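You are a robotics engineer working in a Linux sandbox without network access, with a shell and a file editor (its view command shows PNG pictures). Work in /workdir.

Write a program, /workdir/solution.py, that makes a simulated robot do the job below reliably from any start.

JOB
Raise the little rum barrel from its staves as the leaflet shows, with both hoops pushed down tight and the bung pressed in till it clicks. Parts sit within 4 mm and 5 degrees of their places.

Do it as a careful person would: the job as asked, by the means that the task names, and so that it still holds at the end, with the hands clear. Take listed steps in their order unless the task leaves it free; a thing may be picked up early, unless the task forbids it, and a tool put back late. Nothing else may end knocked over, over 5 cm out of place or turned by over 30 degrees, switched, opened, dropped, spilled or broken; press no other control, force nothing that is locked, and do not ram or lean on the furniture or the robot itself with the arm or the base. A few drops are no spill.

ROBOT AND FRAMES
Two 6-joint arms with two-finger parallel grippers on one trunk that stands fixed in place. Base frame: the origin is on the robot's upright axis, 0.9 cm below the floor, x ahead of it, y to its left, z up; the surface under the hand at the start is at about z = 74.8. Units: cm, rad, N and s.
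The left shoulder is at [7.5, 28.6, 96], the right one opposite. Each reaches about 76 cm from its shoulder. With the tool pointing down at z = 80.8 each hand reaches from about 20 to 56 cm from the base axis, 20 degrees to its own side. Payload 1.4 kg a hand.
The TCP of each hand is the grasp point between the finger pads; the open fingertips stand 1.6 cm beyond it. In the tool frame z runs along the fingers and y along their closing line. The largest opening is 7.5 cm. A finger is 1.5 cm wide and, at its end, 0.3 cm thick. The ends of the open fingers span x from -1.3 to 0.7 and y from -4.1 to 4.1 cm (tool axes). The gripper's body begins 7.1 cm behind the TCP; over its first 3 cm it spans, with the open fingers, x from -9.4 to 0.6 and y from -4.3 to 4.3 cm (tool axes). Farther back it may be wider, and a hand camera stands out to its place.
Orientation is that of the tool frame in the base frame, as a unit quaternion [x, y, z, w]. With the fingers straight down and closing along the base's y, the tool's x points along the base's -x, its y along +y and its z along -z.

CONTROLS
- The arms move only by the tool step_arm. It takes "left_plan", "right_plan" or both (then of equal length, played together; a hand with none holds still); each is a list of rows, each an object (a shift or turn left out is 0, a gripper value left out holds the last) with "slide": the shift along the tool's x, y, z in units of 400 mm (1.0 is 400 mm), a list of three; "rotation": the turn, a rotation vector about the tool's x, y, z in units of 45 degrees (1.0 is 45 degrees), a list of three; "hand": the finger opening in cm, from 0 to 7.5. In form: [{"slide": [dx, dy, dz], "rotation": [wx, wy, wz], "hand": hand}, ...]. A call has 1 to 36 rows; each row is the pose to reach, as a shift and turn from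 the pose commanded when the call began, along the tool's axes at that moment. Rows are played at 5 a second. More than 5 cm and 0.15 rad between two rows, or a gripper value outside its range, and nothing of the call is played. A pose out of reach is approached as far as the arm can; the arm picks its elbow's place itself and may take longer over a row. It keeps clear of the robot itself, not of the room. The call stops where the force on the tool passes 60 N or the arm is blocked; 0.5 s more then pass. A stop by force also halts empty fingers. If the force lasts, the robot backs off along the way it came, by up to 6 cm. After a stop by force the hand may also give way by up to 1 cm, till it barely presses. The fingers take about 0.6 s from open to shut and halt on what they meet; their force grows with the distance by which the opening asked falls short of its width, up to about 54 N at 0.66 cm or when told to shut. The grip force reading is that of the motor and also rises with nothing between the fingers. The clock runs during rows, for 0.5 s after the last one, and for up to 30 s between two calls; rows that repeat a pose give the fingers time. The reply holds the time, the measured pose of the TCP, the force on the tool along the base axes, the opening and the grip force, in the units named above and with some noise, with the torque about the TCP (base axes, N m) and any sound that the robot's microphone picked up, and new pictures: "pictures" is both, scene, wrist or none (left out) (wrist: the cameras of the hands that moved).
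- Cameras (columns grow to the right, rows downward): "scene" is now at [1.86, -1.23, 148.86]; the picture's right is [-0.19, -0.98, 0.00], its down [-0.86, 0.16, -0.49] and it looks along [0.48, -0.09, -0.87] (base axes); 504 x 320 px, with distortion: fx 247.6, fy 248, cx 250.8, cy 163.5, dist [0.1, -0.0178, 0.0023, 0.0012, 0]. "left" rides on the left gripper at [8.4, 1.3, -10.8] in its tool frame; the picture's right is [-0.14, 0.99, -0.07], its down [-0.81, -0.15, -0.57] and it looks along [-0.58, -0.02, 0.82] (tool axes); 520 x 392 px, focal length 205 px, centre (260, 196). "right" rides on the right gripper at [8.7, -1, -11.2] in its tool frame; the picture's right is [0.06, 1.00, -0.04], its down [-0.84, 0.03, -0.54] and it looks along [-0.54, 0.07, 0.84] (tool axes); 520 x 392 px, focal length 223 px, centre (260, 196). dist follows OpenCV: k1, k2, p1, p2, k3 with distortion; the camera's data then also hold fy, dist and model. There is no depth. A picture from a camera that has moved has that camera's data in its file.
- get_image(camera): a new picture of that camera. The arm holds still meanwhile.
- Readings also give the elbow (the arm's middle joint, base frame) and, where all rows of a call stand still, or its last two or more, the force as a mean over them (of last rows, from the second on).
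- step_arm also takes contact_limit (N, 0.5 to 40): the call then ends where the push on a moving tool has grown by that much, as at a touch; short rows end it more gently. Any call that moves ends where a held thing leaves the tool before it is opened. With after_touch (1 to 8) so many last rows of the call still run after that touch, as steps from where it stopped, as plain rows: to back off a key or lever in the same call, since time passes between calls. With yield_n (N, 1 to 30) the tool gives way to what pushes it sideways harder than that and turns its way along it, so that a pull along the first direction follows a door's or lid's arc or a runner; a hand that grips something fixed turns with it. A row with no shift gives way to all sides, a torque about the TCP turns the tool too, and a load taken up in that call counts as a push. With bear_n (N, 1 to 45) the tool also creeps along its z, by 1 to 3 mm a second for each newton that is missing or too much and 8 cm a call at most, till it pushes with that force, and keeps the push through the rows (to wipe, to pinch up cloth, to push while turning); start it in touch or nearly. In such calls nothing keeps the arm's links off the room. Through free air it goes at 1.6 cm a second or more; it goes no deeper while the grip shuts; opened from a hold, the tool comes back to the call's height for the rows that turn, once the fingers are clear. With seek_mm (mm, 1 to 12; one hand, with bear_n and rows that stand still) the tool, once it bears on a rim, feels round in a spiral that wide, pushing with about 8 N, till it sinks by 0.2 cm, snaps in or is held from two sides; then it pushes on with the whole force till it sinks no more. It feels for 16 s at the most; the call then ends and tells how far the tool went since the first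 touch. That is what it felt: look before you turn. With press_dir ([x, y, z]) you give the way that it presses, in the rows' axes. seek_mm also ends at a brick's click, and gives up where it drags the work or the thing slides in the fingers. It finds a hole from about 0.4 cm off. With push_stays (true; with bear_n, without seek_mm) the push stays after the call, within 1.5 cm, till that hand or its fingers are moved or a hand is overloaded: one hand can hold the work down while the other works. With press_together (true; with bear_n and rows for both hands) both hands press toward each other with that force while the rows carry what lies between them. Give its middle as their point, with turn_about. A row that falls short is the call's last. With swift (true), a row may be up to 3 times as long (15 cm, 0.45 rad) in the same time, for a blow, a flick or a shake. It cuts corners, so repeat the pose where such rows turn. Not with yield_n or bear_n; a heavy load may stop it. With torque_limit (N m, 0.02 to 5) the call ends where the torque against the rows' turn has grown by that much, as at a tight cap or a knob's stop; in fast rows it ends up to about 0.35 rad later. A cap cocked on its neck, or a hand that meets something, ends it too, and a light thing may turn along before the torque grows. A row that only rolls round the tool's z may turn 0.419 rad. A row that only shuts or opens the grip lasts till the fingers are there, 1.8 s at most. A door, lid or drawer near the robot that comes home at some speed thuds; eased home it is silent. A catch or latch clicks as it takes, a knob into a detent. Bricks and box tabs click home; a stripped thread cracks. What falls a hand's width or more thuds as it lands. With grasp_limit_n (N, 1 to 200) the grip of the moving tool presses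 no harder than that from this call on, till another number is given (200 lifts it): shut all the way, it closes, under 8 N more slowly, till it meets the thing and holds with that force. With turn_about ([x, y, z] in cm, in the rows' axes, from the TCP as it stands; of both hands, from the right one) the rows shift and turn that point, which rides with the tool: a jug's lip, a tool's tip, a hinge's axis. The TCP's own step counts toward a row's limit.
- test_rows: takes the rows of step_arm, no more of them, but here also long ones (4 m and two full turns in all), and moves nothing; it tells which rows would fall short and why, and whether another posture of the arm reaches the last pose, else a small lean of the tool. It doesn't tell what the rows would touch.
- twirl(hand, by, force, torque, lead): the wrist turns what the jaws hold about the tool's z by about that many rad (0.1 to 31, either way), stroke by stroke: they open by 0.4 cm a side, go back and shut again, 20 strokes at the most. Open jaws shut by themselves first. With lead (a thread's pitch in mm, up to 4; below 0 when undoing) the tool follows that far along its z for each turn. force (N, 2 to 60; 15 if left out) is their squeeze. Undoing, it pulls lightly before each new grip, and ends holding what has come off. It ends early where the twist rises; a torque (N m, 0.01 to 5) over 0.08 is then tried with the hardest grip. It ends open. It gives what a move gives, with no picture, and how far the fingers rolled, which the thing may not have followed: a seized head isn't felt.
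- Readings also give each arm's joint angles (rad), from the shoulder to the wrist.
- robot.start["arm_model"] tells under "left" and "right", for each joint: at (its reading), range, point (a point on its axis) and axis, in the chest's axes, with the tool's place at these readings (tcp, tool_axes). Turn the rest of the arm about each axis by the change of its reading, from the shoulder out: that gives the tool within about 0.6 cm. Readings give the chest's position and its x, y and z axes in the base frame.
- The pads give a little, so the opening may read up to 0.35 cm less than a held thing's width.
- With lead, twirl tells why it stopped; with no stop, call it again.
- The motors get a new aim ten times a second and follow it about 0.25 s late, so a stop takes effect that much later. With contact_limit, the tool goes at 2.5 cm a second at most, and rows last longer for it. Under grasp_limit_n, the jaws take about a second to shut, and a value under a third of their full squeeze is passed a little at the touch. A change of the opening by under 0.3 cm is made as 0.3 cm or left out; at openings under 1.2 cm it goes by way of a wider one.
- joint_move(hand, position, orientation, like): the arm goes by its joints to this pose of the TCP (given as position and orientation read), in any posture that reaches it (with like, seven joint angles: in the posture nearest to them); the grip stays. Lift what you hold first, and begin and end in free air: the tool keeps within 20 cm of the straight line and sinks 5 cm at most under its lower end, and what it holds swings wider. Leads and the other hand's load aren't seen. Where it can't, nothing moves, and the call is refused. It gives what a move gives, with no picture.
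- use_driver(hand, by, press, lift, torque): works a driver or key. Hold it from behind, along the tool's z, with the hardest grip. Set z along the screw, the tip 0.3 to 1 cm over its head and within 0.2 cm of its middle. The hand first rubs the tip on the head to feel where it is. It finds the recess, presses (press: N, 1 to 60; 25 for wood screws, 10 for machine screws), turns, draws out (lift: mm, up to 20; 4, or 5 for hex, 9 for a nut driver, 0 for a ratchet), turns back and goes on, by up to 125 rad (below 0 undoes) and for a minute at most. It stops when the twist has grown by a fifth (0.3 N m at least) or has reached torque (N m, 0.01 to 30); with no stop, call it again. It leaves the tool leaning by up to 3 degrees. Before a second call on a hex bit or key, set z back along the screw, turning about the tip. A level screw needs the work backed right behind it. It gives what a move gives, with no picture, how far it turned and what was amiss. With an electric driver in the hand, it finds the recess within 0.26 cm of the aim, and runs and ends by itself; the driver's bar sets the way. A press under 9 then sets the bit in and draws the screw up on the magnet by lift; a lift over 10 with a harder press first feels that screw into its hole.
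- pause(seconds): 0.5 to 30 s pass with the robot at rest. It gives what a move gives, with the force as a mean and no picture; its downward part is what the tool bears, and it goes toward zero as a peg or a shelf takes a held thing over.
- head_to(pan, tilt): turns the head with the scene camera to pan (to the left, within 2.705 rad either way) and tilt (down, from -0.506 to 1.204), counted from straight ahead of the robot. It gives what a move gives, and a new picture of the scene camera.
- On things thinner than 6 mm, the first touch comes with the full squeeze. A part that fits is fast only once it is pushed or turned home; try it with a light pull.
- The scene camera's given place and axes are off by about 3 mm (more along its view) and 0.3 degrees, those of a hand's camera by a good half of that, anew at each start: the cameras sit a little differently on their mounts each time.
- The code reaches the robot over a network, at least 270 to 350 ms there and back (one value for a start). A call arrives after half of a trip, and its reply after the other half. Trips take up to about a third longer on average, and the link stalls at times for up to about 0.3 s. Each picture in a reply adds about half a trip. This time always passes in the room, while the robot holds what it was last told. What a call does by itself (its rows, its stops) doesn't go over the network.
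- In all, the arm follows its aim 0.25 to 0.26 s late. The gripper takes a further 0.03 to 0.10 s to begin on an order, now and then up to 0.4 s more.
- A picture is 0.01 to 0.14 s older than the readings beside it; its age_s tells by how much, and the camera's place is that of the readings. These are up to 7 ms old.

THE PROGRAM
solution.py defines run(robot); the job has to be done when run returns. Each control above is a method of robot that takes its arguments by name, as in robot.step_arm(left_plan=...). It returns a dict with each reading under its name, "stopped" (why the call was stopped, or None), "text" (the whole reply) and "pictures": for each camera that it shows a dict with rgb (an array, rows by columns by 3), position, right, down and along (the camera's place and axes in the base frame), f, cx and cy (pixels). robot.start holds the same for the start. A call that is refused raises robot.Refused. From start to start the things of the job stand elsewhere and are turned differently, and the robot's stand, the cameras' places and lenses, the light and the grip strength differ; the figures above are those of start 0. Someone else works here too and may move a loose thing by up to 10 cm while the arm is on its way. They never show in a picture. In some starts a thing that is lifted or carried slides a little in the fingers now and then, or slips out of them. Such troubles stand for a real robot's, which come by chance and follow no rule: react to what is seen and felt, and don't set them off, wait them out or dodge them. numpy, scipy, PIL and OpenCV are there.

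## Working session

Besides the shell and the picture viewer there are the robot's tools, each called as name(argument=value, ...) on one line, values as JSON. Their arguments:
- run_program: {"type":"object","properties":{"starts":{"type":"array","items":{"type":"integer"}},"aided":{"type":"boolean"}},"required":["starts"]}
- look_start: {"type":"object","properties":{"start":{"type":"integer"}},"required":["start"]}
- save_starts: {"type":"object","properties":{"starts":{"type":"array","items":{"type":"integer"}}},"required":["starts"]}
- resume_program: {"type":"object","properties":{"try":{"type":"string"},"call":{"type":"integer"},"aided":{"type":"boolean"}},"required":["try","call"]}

Start 0 reads:
clock: 0.0
left_position: [26.4, 6.87, 98.17]
left_orientation: [0.002, 1.0, -0.006, 0.001]
left_wrist_force: [-0.2, -0.6, 0.0]
left_ft_torque: [0.0, 0.0, 0.03]
left_opening: 7.51
left_grasp_force: 0.0
left_joint angles: [0.747, 0.248, 0.0, 1.538, 1.346, 1.562, 0.744]
left_elbow: [12.2, 24.21, 121.59]
right_position: [30.3, -25.12, 98.05]
right_orientation: [-0.002, 1.0, 0.004, 0.001]
right_wrist_force: [-0.2, -0.4, 0.3]
right_ft_torque: [0.02, 0.02, 0.0]
right_opening: 7.51
right_grasp_force: 0.0
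right_joint angles: [0.164, 0.068, 0.0, 1.752, 1.318, 1.564, 0.162]
right_elbow: [9.78, -29.41, 122.31]
chest position: [0.02, -0.01, 96.01]
chest axes: [[1.0, 0.0004, 0.0], [-0.0004, 1.0, 0.0], [0.0, 0.0, 1.0]]
head pan, tilt: [-0.188, 1.061]
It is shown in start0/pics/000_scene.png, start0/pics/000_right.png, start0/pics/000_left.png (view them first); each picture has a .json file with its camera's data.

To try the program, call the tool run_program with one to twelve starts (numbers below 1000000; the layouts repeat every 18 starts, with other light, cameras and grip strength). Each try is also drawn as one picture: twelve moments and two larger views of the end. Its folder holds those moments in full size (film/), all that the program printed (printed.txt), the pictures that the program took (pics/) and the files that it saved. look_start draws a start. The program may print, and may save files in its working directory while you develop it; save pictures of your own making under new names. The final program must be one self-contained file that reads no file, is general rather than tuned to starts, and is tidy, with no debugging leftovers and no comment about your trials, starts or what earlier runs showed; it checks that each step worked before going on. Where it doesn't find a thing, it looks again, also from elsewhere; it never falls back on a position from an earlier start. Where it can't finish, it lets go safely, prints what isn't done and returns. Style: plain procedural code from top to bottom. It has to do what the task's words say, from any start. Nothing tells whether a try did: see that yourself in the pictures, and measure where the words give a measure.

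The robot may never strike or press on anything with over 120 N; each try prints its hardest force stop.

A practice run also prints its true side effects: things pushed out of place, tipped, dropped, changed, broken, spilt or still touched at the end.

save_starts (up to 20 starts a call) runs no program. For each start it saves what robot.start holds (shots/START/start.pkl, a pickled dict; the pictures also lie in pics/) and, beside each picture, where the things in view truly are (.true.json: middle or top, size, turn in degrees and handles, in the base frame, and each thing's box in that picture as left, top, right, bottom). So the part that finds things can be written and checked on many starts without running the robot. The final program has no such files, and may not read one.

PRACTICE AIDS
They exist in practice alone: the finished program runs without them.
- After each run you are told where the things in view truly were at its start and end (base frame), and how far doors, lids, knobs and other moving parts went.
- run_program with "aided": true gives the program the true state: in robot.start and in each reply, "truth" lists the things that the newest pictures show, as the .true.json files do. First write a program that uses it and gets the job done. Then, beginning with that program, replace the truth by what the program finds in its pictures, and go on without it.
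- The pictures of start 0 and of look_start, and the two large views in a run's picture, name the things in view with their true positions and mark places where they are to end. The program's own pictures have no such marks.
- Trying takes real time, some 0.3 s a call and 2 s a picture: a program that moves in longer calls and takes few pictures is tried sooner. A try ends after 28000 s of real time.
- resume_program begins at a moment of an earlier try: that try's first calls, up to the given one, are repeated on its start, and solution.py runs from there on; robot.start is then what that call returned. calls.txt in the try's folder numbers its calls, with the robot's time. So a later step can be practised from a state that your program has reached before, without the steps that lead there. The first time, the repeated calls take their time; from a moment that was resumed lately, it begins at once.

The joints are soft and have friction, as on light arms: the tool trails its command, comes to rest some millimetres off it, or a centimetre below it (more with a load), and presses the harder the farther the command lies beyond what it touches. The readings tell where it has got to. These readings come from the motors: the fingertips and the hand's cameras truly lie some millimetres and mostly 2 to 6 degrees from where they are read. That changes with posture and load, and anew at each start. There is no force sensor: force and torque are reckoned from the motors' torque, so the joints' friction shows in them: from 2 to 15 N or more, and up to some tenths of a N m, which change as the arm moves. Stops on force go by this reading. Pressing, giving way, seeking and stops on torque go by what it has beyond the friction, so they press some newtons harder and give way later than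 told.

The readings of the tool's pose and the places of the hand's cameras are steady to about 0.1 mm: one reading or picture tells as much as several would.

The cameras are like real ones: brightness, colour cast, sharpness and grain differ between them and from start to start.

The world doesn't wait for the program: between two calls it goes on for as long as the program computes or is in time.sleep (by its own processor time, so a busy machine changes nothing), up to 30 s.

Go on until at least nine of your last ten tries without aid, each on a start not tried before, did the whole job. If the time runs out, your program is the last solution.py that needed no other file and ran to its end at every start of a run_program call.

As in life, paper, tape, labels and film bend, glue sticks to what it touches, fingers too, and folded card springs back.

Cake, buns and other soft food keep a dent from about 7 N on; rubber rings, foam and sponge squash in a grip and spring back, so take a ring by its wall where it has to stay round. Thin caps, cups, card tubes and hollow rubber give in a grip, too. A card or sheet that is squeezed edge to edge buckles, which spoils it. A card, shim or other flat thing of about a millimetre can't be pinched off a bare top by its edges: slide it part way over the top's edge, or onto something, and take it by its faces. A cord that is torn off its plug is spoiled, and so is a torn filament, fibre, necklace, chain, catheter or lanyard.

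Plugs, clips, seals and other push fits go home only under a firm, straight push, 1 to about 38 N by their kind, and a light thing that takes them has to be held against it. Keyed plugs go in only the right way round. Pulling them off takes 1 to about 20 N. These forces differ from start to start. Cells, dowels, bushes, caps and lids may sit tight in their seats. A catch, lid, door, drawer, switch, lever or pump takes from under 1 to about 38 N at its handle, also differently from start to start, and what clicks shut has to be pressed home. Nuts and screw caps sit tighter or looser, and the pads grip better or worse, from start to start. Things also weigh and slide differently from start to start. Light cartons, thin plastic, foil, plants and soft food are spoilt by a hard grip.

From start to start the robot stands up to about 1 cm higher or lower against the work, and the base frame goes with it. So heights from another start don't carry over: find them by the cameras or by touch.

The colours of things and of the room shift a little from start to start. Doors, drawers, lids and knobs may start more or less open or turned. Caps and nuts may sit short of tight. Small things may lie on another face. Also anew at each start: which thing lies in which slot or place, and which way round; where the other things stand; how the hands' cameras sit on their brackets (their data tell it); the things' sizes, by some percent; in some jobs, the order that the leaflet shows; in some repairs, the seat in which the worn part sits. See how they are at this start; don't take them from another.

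```bash
cd /workdir; ls -laR . | head -60; cat start0/pics/*.json; nproc; python3 -V
```

```text
.:
total 16
drwxr-xr-x  4 agent agent 4096 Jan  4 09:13 .
drwxr-xr-x 22 root  root  4096 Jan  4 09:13 ..
drwxr-xr-x  2 agent agent 4096 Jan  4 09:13 pics
drwxr-xr-x  3 agent agent 4096 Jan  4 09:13 start0

./pics:
total 8
drwxr-xr-x 2 agent agent 4096 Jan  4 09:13 .
drwxr-xr-x 4 agent agent 4096 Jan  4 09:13 ..

./start0:
total 12
drwxr-xr-x 3 agent agent 4096 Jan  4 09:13 .
drwxr-xr-x 4 agent agent 4096 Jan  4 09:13 ..
drwxr-xr-x 2 agent agent 4096 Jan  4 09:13 pics

./start0/pics:
total 896
drwxr-xr-x 2 agent agent   4096 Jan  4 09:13 .
drwxr-xr-x 3 agent agent   4096 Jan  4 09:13 ..
-rw-r--r-- 1 agent agent    193 Jan  1  1970 000_left.json
-rw-r--r-- 1 agent agent 328650 Jan  1  1970 000_left.png
-rw-r--r-- 1 agent agent    195 Jan  1  1970 000_right.json
-rw-r--r-- 1 agent agent 303332 Jan  1  1970 000_right.png
-rw-r--r-- 1 agent agent    271 Jan  1  1970 000_scene.json
-rw-r--r-- 1 agent agent 257339 Jan  1  1970 000_scene.png
{"position": [17.86, 8.3, 109.0], "right": [0.1415, 0.9882, 0.0575], "down": [0.8058, -0.1487, 0.5732], "along": [0.575, -0.0348, -0.8174], "f": 205.1, "cx": 260.0, "cy": 196.0, "age_s": 0.093}{"position": [21.59, -26.19, 109.25], "right": [-0.066, 0.9969, 0.0438], "down": [0.8411, 0.032, 0.5399], "along": [0.5369, 0.0725, -0.8406], "f": 222.7, "cx": 260.0, "cy": 196.0, "age_s": 0.095}{"position": [1.86, -1.23, 148.86], "right": [-0.1862, -0.9825, 0.0], "down": [-0.8577, 0.1625, -0.4879], "along": [0.4793, -0.0908, -0.8729], "f": 247.6, "cx": 250.8, "cy": 163.5, "fy": 248.0, "dist": [0.1, -0.0178, 0.0023, 0.0012, 0], "model": "radial", "age_s": 0.085}2
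Python 3.13.15
```

View /workdir/start0/pics/000_scene.png

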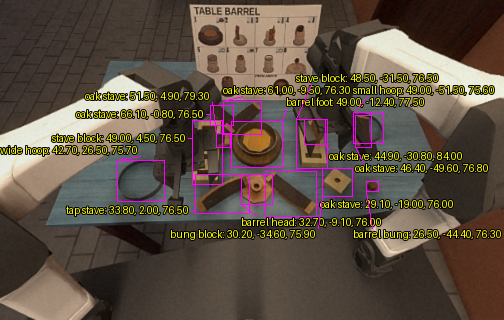

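View /workdir/start0/pics/000_right.png

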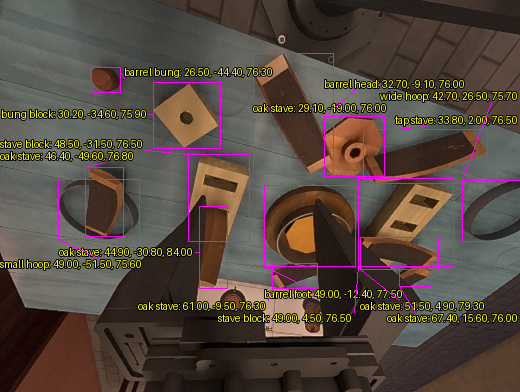

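View /workdir/start0/pics/000_left.png

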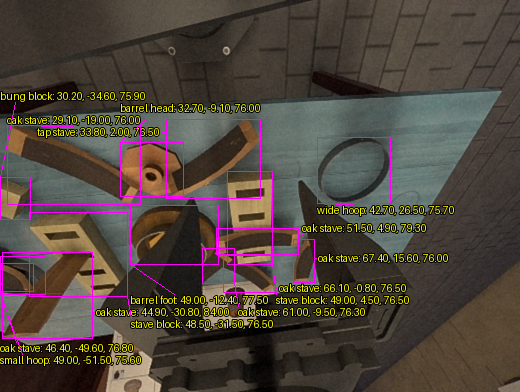

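save_starts(starts=[0,1,2,3,4,5,6,7,8,9,10,11,12,13,14,15,16,17])

```text
shots/0: start.pkl, pics/000_scene.true.json, pics/000_right.true.json, pics/000_left.true.json
shots/1: start.pkl, pics/000_scene.true.json, pics/000_right.true.json, pics/000_left.true.json
shots/2: start.pkl, pics/000_scene.true.json, pics/000_right.true.json, pics/000_left.true.json
shots/3: start.pkl, pics/000_scene.true.json, pics/000_right.true.json, pics/000_left.true.json
shots/4: start.pkl, pics/000_scene.true.json, pics/000_right.true.json, pics/000_left.true.json
shots/5: start.pkl, pics/000_scene.true.json, pics/000_right.true.json, pics/000_left.true.json
shots/6: start.pkl, pics/000_scene.true.json, pics/000_right.true.json, pics/000_left.true.json
shots/7: start.pkl, pics/000_scene.true.json, pics/000_right.true.json, pics/000_left.true.json
shots/8: start.pkl, pics/000_scene.true.json, pics/000_right.true.json, pics/000_left.true.json
shots/9: start.pkl, pics/000_scene.true.json, pics/000_right.true.json, pics/000_left.true.json
shots/10: start.pkl, pics/000_scene.true.json, pics/000_right.true.json, pics/000_left.true.json
shots/11: start.pkl, pics/000_scene.true.json, pics/000_right.true.json, pics/000_left.true.json
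shots/12: start.pkl, pics/000_scene.true.json, pics/000_right.true.json, pics/000_left.true.json
shots/13: start.pkl, pics/000_scene.true.json, pics/000_right.true.json, pics/000_left.true.json
shots/14: start.pkl, pics/000_scene.true.json, pics/000_right.true.json, pics/000_left.true.json
shots/15: start.pkl, pics/000_scene.true.json, pics/000_right.true.json, pics/000_left.true.json
shots/16: start.pkl, pics/000_scene.true.json, pics/000_right.true.json, pics/000_left.true.json
shots/17: start.pkl, pics/000_scene.true.json, pics/000_right.true.json, pics/000_left.true.json
```

look_start(start=1)

```text
clock: 0.0
left_position: [31.37, 10.95, 97.18]
left_orientation: [0.003, 1.0, -0.005, 0.0]
left_wrist_force: [-0.4, 0.9, 0.1]
left_ft_torque: [0.0, 0.0, 0.01]
left_opening: 7.5
left_grasp_force: 0.0
left_joint angles: [0.565, 0.309, 0.0, 1.501, 1.328, 1.562, 0.56]
left_elbow: [14.5, 24.6, 121.2]
right_position: [31.85, -9.61, 97.13]
right_orientation: [-0.002, 1.0, 0.005, 0.0]
right_wrist_force: [-0.1, -0.1, 0.4]
right_ft_torque: [0.02, 0.0, 0.0]
right_opening: 7.5
right_grasp_force: 0.1
right_joint angles: [0.59, 0.353, 0.0, 1.443, 1.339, 1.562, 0.585]
right_elbow: [15.21, -23.8, 120.78]
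chest position: [-0.01, -0.0, 96.0]
chest axes: [[1.0, 0.0, 0.0], [0.0, 1.0, 0.0], [0.0, 0.0, 1.0]]
pictures: runs/002_start1/pics/000_scene.png, runs/002_start1/pics/000_right.png, runs/002_start1/pics/000_left.png
```

```bash
cd /workdir; ls shots/0 shots/0/pics; cat shots/0/pics/000_scene.true.json; echo; cat shots/1/pics/000_scene.true.json; python3 -c "
import pickle
d=pickle.load(open('shots/1/start.pkl','rb'))
for k,v in d.items():
    if k!='pictures': print(k,repr(v))
for k,v in d['pictures'].items(): print(k,{a:(b if a!='rgb' else b.shape) for a,b in v.items()})
"
python3 -c "
from PIL import Image
im=Image.new('RGB',(504*3,320*3))
for k in range(2):
  for i in range(9): im.paste(Image.open(f'shots/{i+9*k}/pics/000_scene.png'),(504*(i%3),320*(i//3)))
  im.save(f'pics/all{k}.png')
"
```

```text
shots/0:
pics
start.pkl

shots/0/pics:
000_left.json
000_left.png
000_left.true.json
000_right.json
000_right.png
000_right.true.json
000_scene.json
000_scene.png
000_scene.true.json
{"time_s": 0.0, "things": [{"name": "barrel foot", "centre": [49.0, -12.4, 77.5], "size": [17.6, 17.6, 5.4], "yaw": -20.0, "tilt": 0, "foot_top_z": [74.8, 80.2], "box": [231, 121, 282, 167]}, {"name": "tap stave", "centre": [33.8, 2.0, 76.5], "size": [5.3, 6.2, 16.8], "yaw": -154.0, "tilt": 93, "foot_top_z": [72.1, 80.9], "box": [195, 174, 249, 213]}, {"name": "oak stave", "centre": [66.1, -0.8, 76.5], "size": [5.3, 2.5, 16.8], "yaw": -51.0, "tilt": 101, "foot_top_z": [73.4, 79.6], "box": [210, 105, 233, 125]}, {"name": "oak stave", "centre": [51.5, 4.9, 79.3], "size": [5.3, 2.5, 16.8], "yaw": -10.0, "tilt": 90, "foot_top_z": [78.0, 80.7], "box": [216, 133, 230, 147]}, {"name": "oak stave", "centre": [67.4, 15.6, 76.0], "size": [5.3, 2.5, 16.8], "yaw": -107.0, "tilt": 91, "foot_top_z": [74.7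, 77.4]}, {"name": "oak stave", "centre": [29.1, -19.0, 76.0], "size": [5.3, 2.5, 16.8], "yaw": -52.0, "tilt": 91, "foot_top_z": [74.7, 77.4], "box": [265, 171, 316, 216]}, {"name": "oak stave", "centre": [44.9, -30.8, 84.0], "size": [5.3, 2.5, 16.8], "yaw": -103.0, "tilt": 2, "foot_top_z": [75.6, 92.4], "box": [304, 119, 325, 144]}, {"name": "oak stave", "centre": [46.4, -49.6, 76.8], "size": [5.3, 2.5, 16.8], "yaw": 63.0, "tilt": 104, "foot_top_z": [73.4, 80.3], "box": [355, 115, 371, 147]}, {"name": "oak stave", "centre": [61.0, -9.5, 76.3], "size": [5.3, 2.5, 16.8], "yaw": -142.0, "tilt": 85, "foot_top_z": [73.6, 79.1], "box": [223, 101, 261, 134]}, {"name": "wide hoop", "centre": [42.7, 26.5, 75.7], "size": [14.1, 14.1, 1.9], "yaw": -96.0, "tilt": 0, "foot_top_z": [74.8, 76.7], "box": [117, 160, 164, 201]}, {"name": "small hoop", "centre": [49.0, -51.5, 75.6], "size": [13.0, 13.0, 1.6], "yaw": 148.0, "tilt": 0, "foot_top_z": [74.8, 76.4], "box": [353, 112, 383, 143]}, {"name": "barrel head", "centre": [32.7, -9.1, 76.0], "size": [9.6, 9.6, 2.5], "yaw": -89.0, "tilt": 0, "foot_top_z": [74.8, 77.3], "box": [241, 174, 272, 204]}, {"name": "barrel bung", "centre": [26.5, -44.4, 76.3], "size": [2.7, 2.7, 3.0], "yaw": 42.0, "tilt": 0, "foot_top_z": [74.8, 77.8], "box": [366, 181, 378, 191]}, {"name": "bung block", "centre": [30.2, -34.6, 75.9], "size": [6.3, 6.3, 2.3], "yaw": -143.0, "tilt": 0, "foot_top_z": [74.8, 77.1], "box": [322, 168, 352, 196]}, {"name": "stave block", "centre": [48.5, -31.5, 76.5], "size": [8.0, 23.5, 3.4], "yaw": -102.0, "tilt": 0, "foot_top_z": [74.8, 78.1], "box": [296, 119, 327, 168]}, {"name": "stave block", "centre": [49.0, 4.5, 76.5], "size": [8.0, 23.5, 3.4], "yaw": -100.0, "tilt": 0, "foot_top_z": [74.8, 78.1], "box": [192, 120, 222, 184]}]}
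{"time_s": 0.0, "things": [{"name": "barrel foot", "centre": [47.9, -2.4, 77.0], "size": [17.4, 17.4, 5.4], "yaw": 85.0, "tilt": 0, "foot_top_z": [74.3, 79.7], "box": [236, 145, 265, 167]}, {"name": "tap stave", "centre": [33.4, 28.7, 76.0], "size": [5.3, 6.1, 16.5], "yaw": 175.0, "tilt": 91, "foot_top_z": [72.1, 79.9], "box": [253, 181, 271, 207]}, {"name": "oak stave", "centre": [42.4, 30.7, 75.5], "size": [5.3, 2.5, 16.5], "yaw": -131.0, "tilt": 91, "foot_top_z": [73.9, 77.1], "box": [230, 183, 252, 204]}, {"name": "oak stave", "centre": [34.6, 9.5, 75.5], "size": [5.3, 2.5, 16.5], "yaw": 62.0, "tilt": 91, "foot_top_z": [74.2, 76.9], "box": [253, 164, 280, 180]}, {"name": "oak stave", "centre": [62.3, 9.9, 75.5], "size": [5.3, 2.5, 16.5], "yaw": -101.0, "tilt": 91, "foot_top_z": [73.9, 77.1], "box": [206, 156, 234, 170]}, {"name": "oak stave", "centre": [46.6, -19.8, 78.8], "size": [5.3, 2.5, 16.5], "yaw": -138.0, "tilt": 91, "foot_top_z": [77.2, 80.5], "box": [252, 129, 261, 137]}, {"name": "oak stave", "centre": [61.4, -7.6, 75.5], "size": [5.3, 2.5, 16.5], "yaw": 135.0, "tilt": 91, "foot_top_z": [74.2, 76.9], "box": [217, 141, 246, 153]}, {"name": "oak stave", "centre": [59.5, -32.3, 75.5], "size": [5.3, 2.5, 16.5], "yaw": 124.0, "tilt": 91, "foot_top_z": [74.2, 76.9], "box": [234, 122, 258, 130]}, {"name": "oak stave", "centre": [26.3, -13.1, 75.5], "size": [5.3, 2.5, 16.5], "yaw": -96.0, "tilt": 91, "foot_top_z": [74.2, 76.9], "box": [276, 146, 300, 158]}, {"name": "wide hoop", "centre": [57.0, 34.0, 75.2], "size": [13.9, 13.9, 1.9], "yaw": 178.0, "tilt": 0, "foot_top_z": [74.3, 76.2], "box": [200, 183, 226, 203]}, {"name": "small hoop", "centre": [42.8, -38.2, 75.1], "size": [12.8, 12.8, 1.6], "yaw": -8.0, "tilt": 0, "foot_top_z": [74.3, 75.9], "box": [270, 122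, 285, 134]}, {"name": "barrel head", "centre": [31.1, -1.5, 75.5], "size": [9.5, 9.5, 2.5], "yaw": 84.0, "tilt": 0, "foot_top_z": [74.3, 76.8], "box": [269, 158, 286, 170]}, {"name": "barrel bung", "centre": [24.3, -25.1, 75.8], "size": [2.7, 2.7, 3.0], "yaw": -61.0, "tilt": 0, "foot_top_z": [74.3, 77.3]}, {"name": "stave block", "centre": [47.0, -20.2, 76.0], "size": [7.9, 23.2, 3.3], "yaw": -97.0, "tilt": 0, "foot_top_z": [74.3, 77.6], "box": [241, 130, 281, 150]}, {"name": "bung block", "centre": [30.2, -32.8, 75.4], "size": [6.2, 6.2, 2.3], "yaw": -125.0, "tilt": 0, "foot_top_z": [74.3, 76.6], "box": [285, 130, 295, 140]}, {"name": "stave block", "centre": [53.8, 19.3, 76.0], "size": [7.9, 23.2, 3.3], "yaw": -89.0, "tilt": 0, "foot_top_z": [74.3, 77.6], "box": [206, 166, 250, 186]}]}stopped None
text 'clock: 0.0\nleft_position: [31.37, 10.95, 97.18]\nleft_orientation: [0.003, 1.0, -0.005, 0.0]\nleft_wrist_force: [-0.4, 0.9, 0.1]\nleft_ft_torque: [0.0, 0.0, 0.01]\nleft_opening: 7.5\nleft_grasp_force: 0.0\nleft_joint angles: [0.565, 0.309, 0.0, 1.501, 1.328, 1.562, 0.56]\nleft_elbow: [14.5, 24.6, 121.2]\nright_position: [31.85, -9.61, 97.13]\nright_orientation: [-0.002, 1.0, 0.005, 0.0]\nright_wrist_force: [-0.1, -0.1, 0.4]\nright_ft_torque: [0.02, 0.0, 0.0]\nright_opening: 7.5\nright_grasp_force: 0.1\nright_joint angles: [0.59, 0.353, 0.0, 1.443, 1.339, 1.562, 0.585]\nright_elbow: [15.21, -23.8, 120.78]\nchest position: [-0.01, -0.0, 96.0]\nchest axes: [[1.0, 0.0, 0.0], [0.0, 1.0, 0.0], [0.0, 0.0, 1.0]]'
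clock 0.0
left_position [31.37, 10.95, 97.18]
left_orientation [0.003, 1.0, -0.005, 0.0]
left_wrist_force [-0.4, 0.9, 0.1]
left_ft_torque [0.0, 0.0, 0.01]
left_opening 7.5
left_grasp_force 0.0
left_joint angles [0.565, 0.309, 0.0, 1.501, 1.328, 1.562, 0.56]
left_elbow [14.5, 24.6, 121.2]
right_position [31.85, -9.61, 97.13]
right_orientation [-0.002, 1.0, 0.005, 0.0]
right_wrist_force [-0.1, -0.1, 0.4]
right_ft_torque [0.02, 0.0, 0.0]
right_opening 7.5
right_grasp_force 0.1
right_joint angles [0.59, 0.353, 0.0, 1.443, 1.339, 1.562, 0.585]
right_elbow [15.21, -23.8, 120.78]
chest position [-0.01, -0.0, 96.0]
chest axes [[1.0, 0.0, 0.0], [0.0, 1.0, 0.0], [0.0, 0.0, 1.0]]
arm_model {'left': {'at': [0.56584, 0.30857, 0.0, 1.50029, 1.32767, 1.56155, 0.56025], 'range': [[-2.58309, 3.01942], [-1.53589, 2.05949], [0.0, 0.0], [0.03491, 3.05433], [-1.53589, 1.53589], [0.03491, 3.10669], [-2.05949, 2.05949]], 'point': [[6.0, 30.0, -4.09], [7.69, 28.93, 0.0], [7.69, 28.93, 0.0], [14.45, 24.63, 25.15], [35.75, 11.11, 25.21], [39.12, 8.97, 17.83], [35.78, 11.05, 14.28]], 'axis': [[0.0, 0.0, -1.0], [0.5361, 0.8442, 0.0], [0.0, 0.0, 0.0], [0.5361, 0.8442, 0.0], [0.5361, 0.8442, 0.0], [0.8442, -0.5361, 0.005], [0.0007, 0.0105, 0.9999]], 'slides': [False, False, False, False, False, False, False], 'tcp': [31.37, 10.94, 1.18], 'tool_axes': [[-1.0, 0.0055, 0.0007], [0.0055, 0.9999, -0.0105], [-0.0007, -0.0105, -0.9999]]}, 'right': {'at': [0.58975, 0.35238, 0.0, 1.44304, 1.33937, 1.56207, 0.58469], 'range': [[-2.58309, 3.01942], [-1.53589, 2.05949], [0.0, 0.0], [0.03491, 3.05433], [-1.53589, 1.53589], [0.03491, 3.10669], [-2.05949, 2.05949]], 'point': [[6.0, -30.0, -4.09], [7.66, -28.89, 0.0], [7.66, -28.89, 0.0], [15.23, -23.82, 24.78], [36.2, -9.79, 25.17], [39.52, -7.57, 17.79], [36.24, -9.73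, 14.24]], 'axis': [[0.0, 0.0, 1.0], [-0.5561, 0.8311, 0.0], [0.0, 0.0, 0.0], [-0.5561, 0.8311, 0.0], [-0.5561, 0.8311, 0.0], [-0.8311, -0.5561, -0.0066], [0.0007, 0.011, -0.9999]], 'slides': [False, False, False, False, False, False, False], 'tcp': [31.85, -9.61, 1.13], 'tool_axes': [[-1.0, -0.0051, -0.0007], [-0.0051, 0.9999, 0.011], [0.0007, 0.011, -0.9999]]}}
scene {'position': array([-16.78, 195.12, 228.19]), 'right': array([-0.9524, -0.3048,  0.    ]), 'down': array([-0.177 ,  0.5532, -0.814 ]), 'along': array([ 0.2481, -0.7753, -0.5808]), 'f': 439.2, 'cx': 251.4, 'cy': 152.1, 'fy': 439.7, 'dist': array([ 0.0967, -0.0288, -0.0011,  0.0001,  0.    ]), 'model': 'radial', 'age_s': 0.112, 'rgb': (320, 504, 3)}
right {'position': array([ 23.49, -11.03, 108.  ]), 'right': array([-0.1428,  0.988 ,  0.0595]), 'down': array([0.8076, 0.0815, 0.5841]), 'along': array([ 0.5722,  0.1314, -0.8096]), 'f': 220.4, 'cx': 260.0, 'cy': 196.0, 'age_s': 0.109, 'rgb': (392, 520, 3)}
left {'position': array([ 22.89,  11.38, 108.33]), 'right': array([ 0.1621,  0.9867, -0.0026]), 'down': array([ 0.7725, -0.1252,  0.6226]), 'along': array([ 0.6141, -0.1029, -0.7826]), 'f': 202.0, 'cx': 260.0, 'cy': 196.0, 'age_s': 0.117, 'rgb': (392, 520, 3)}
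```

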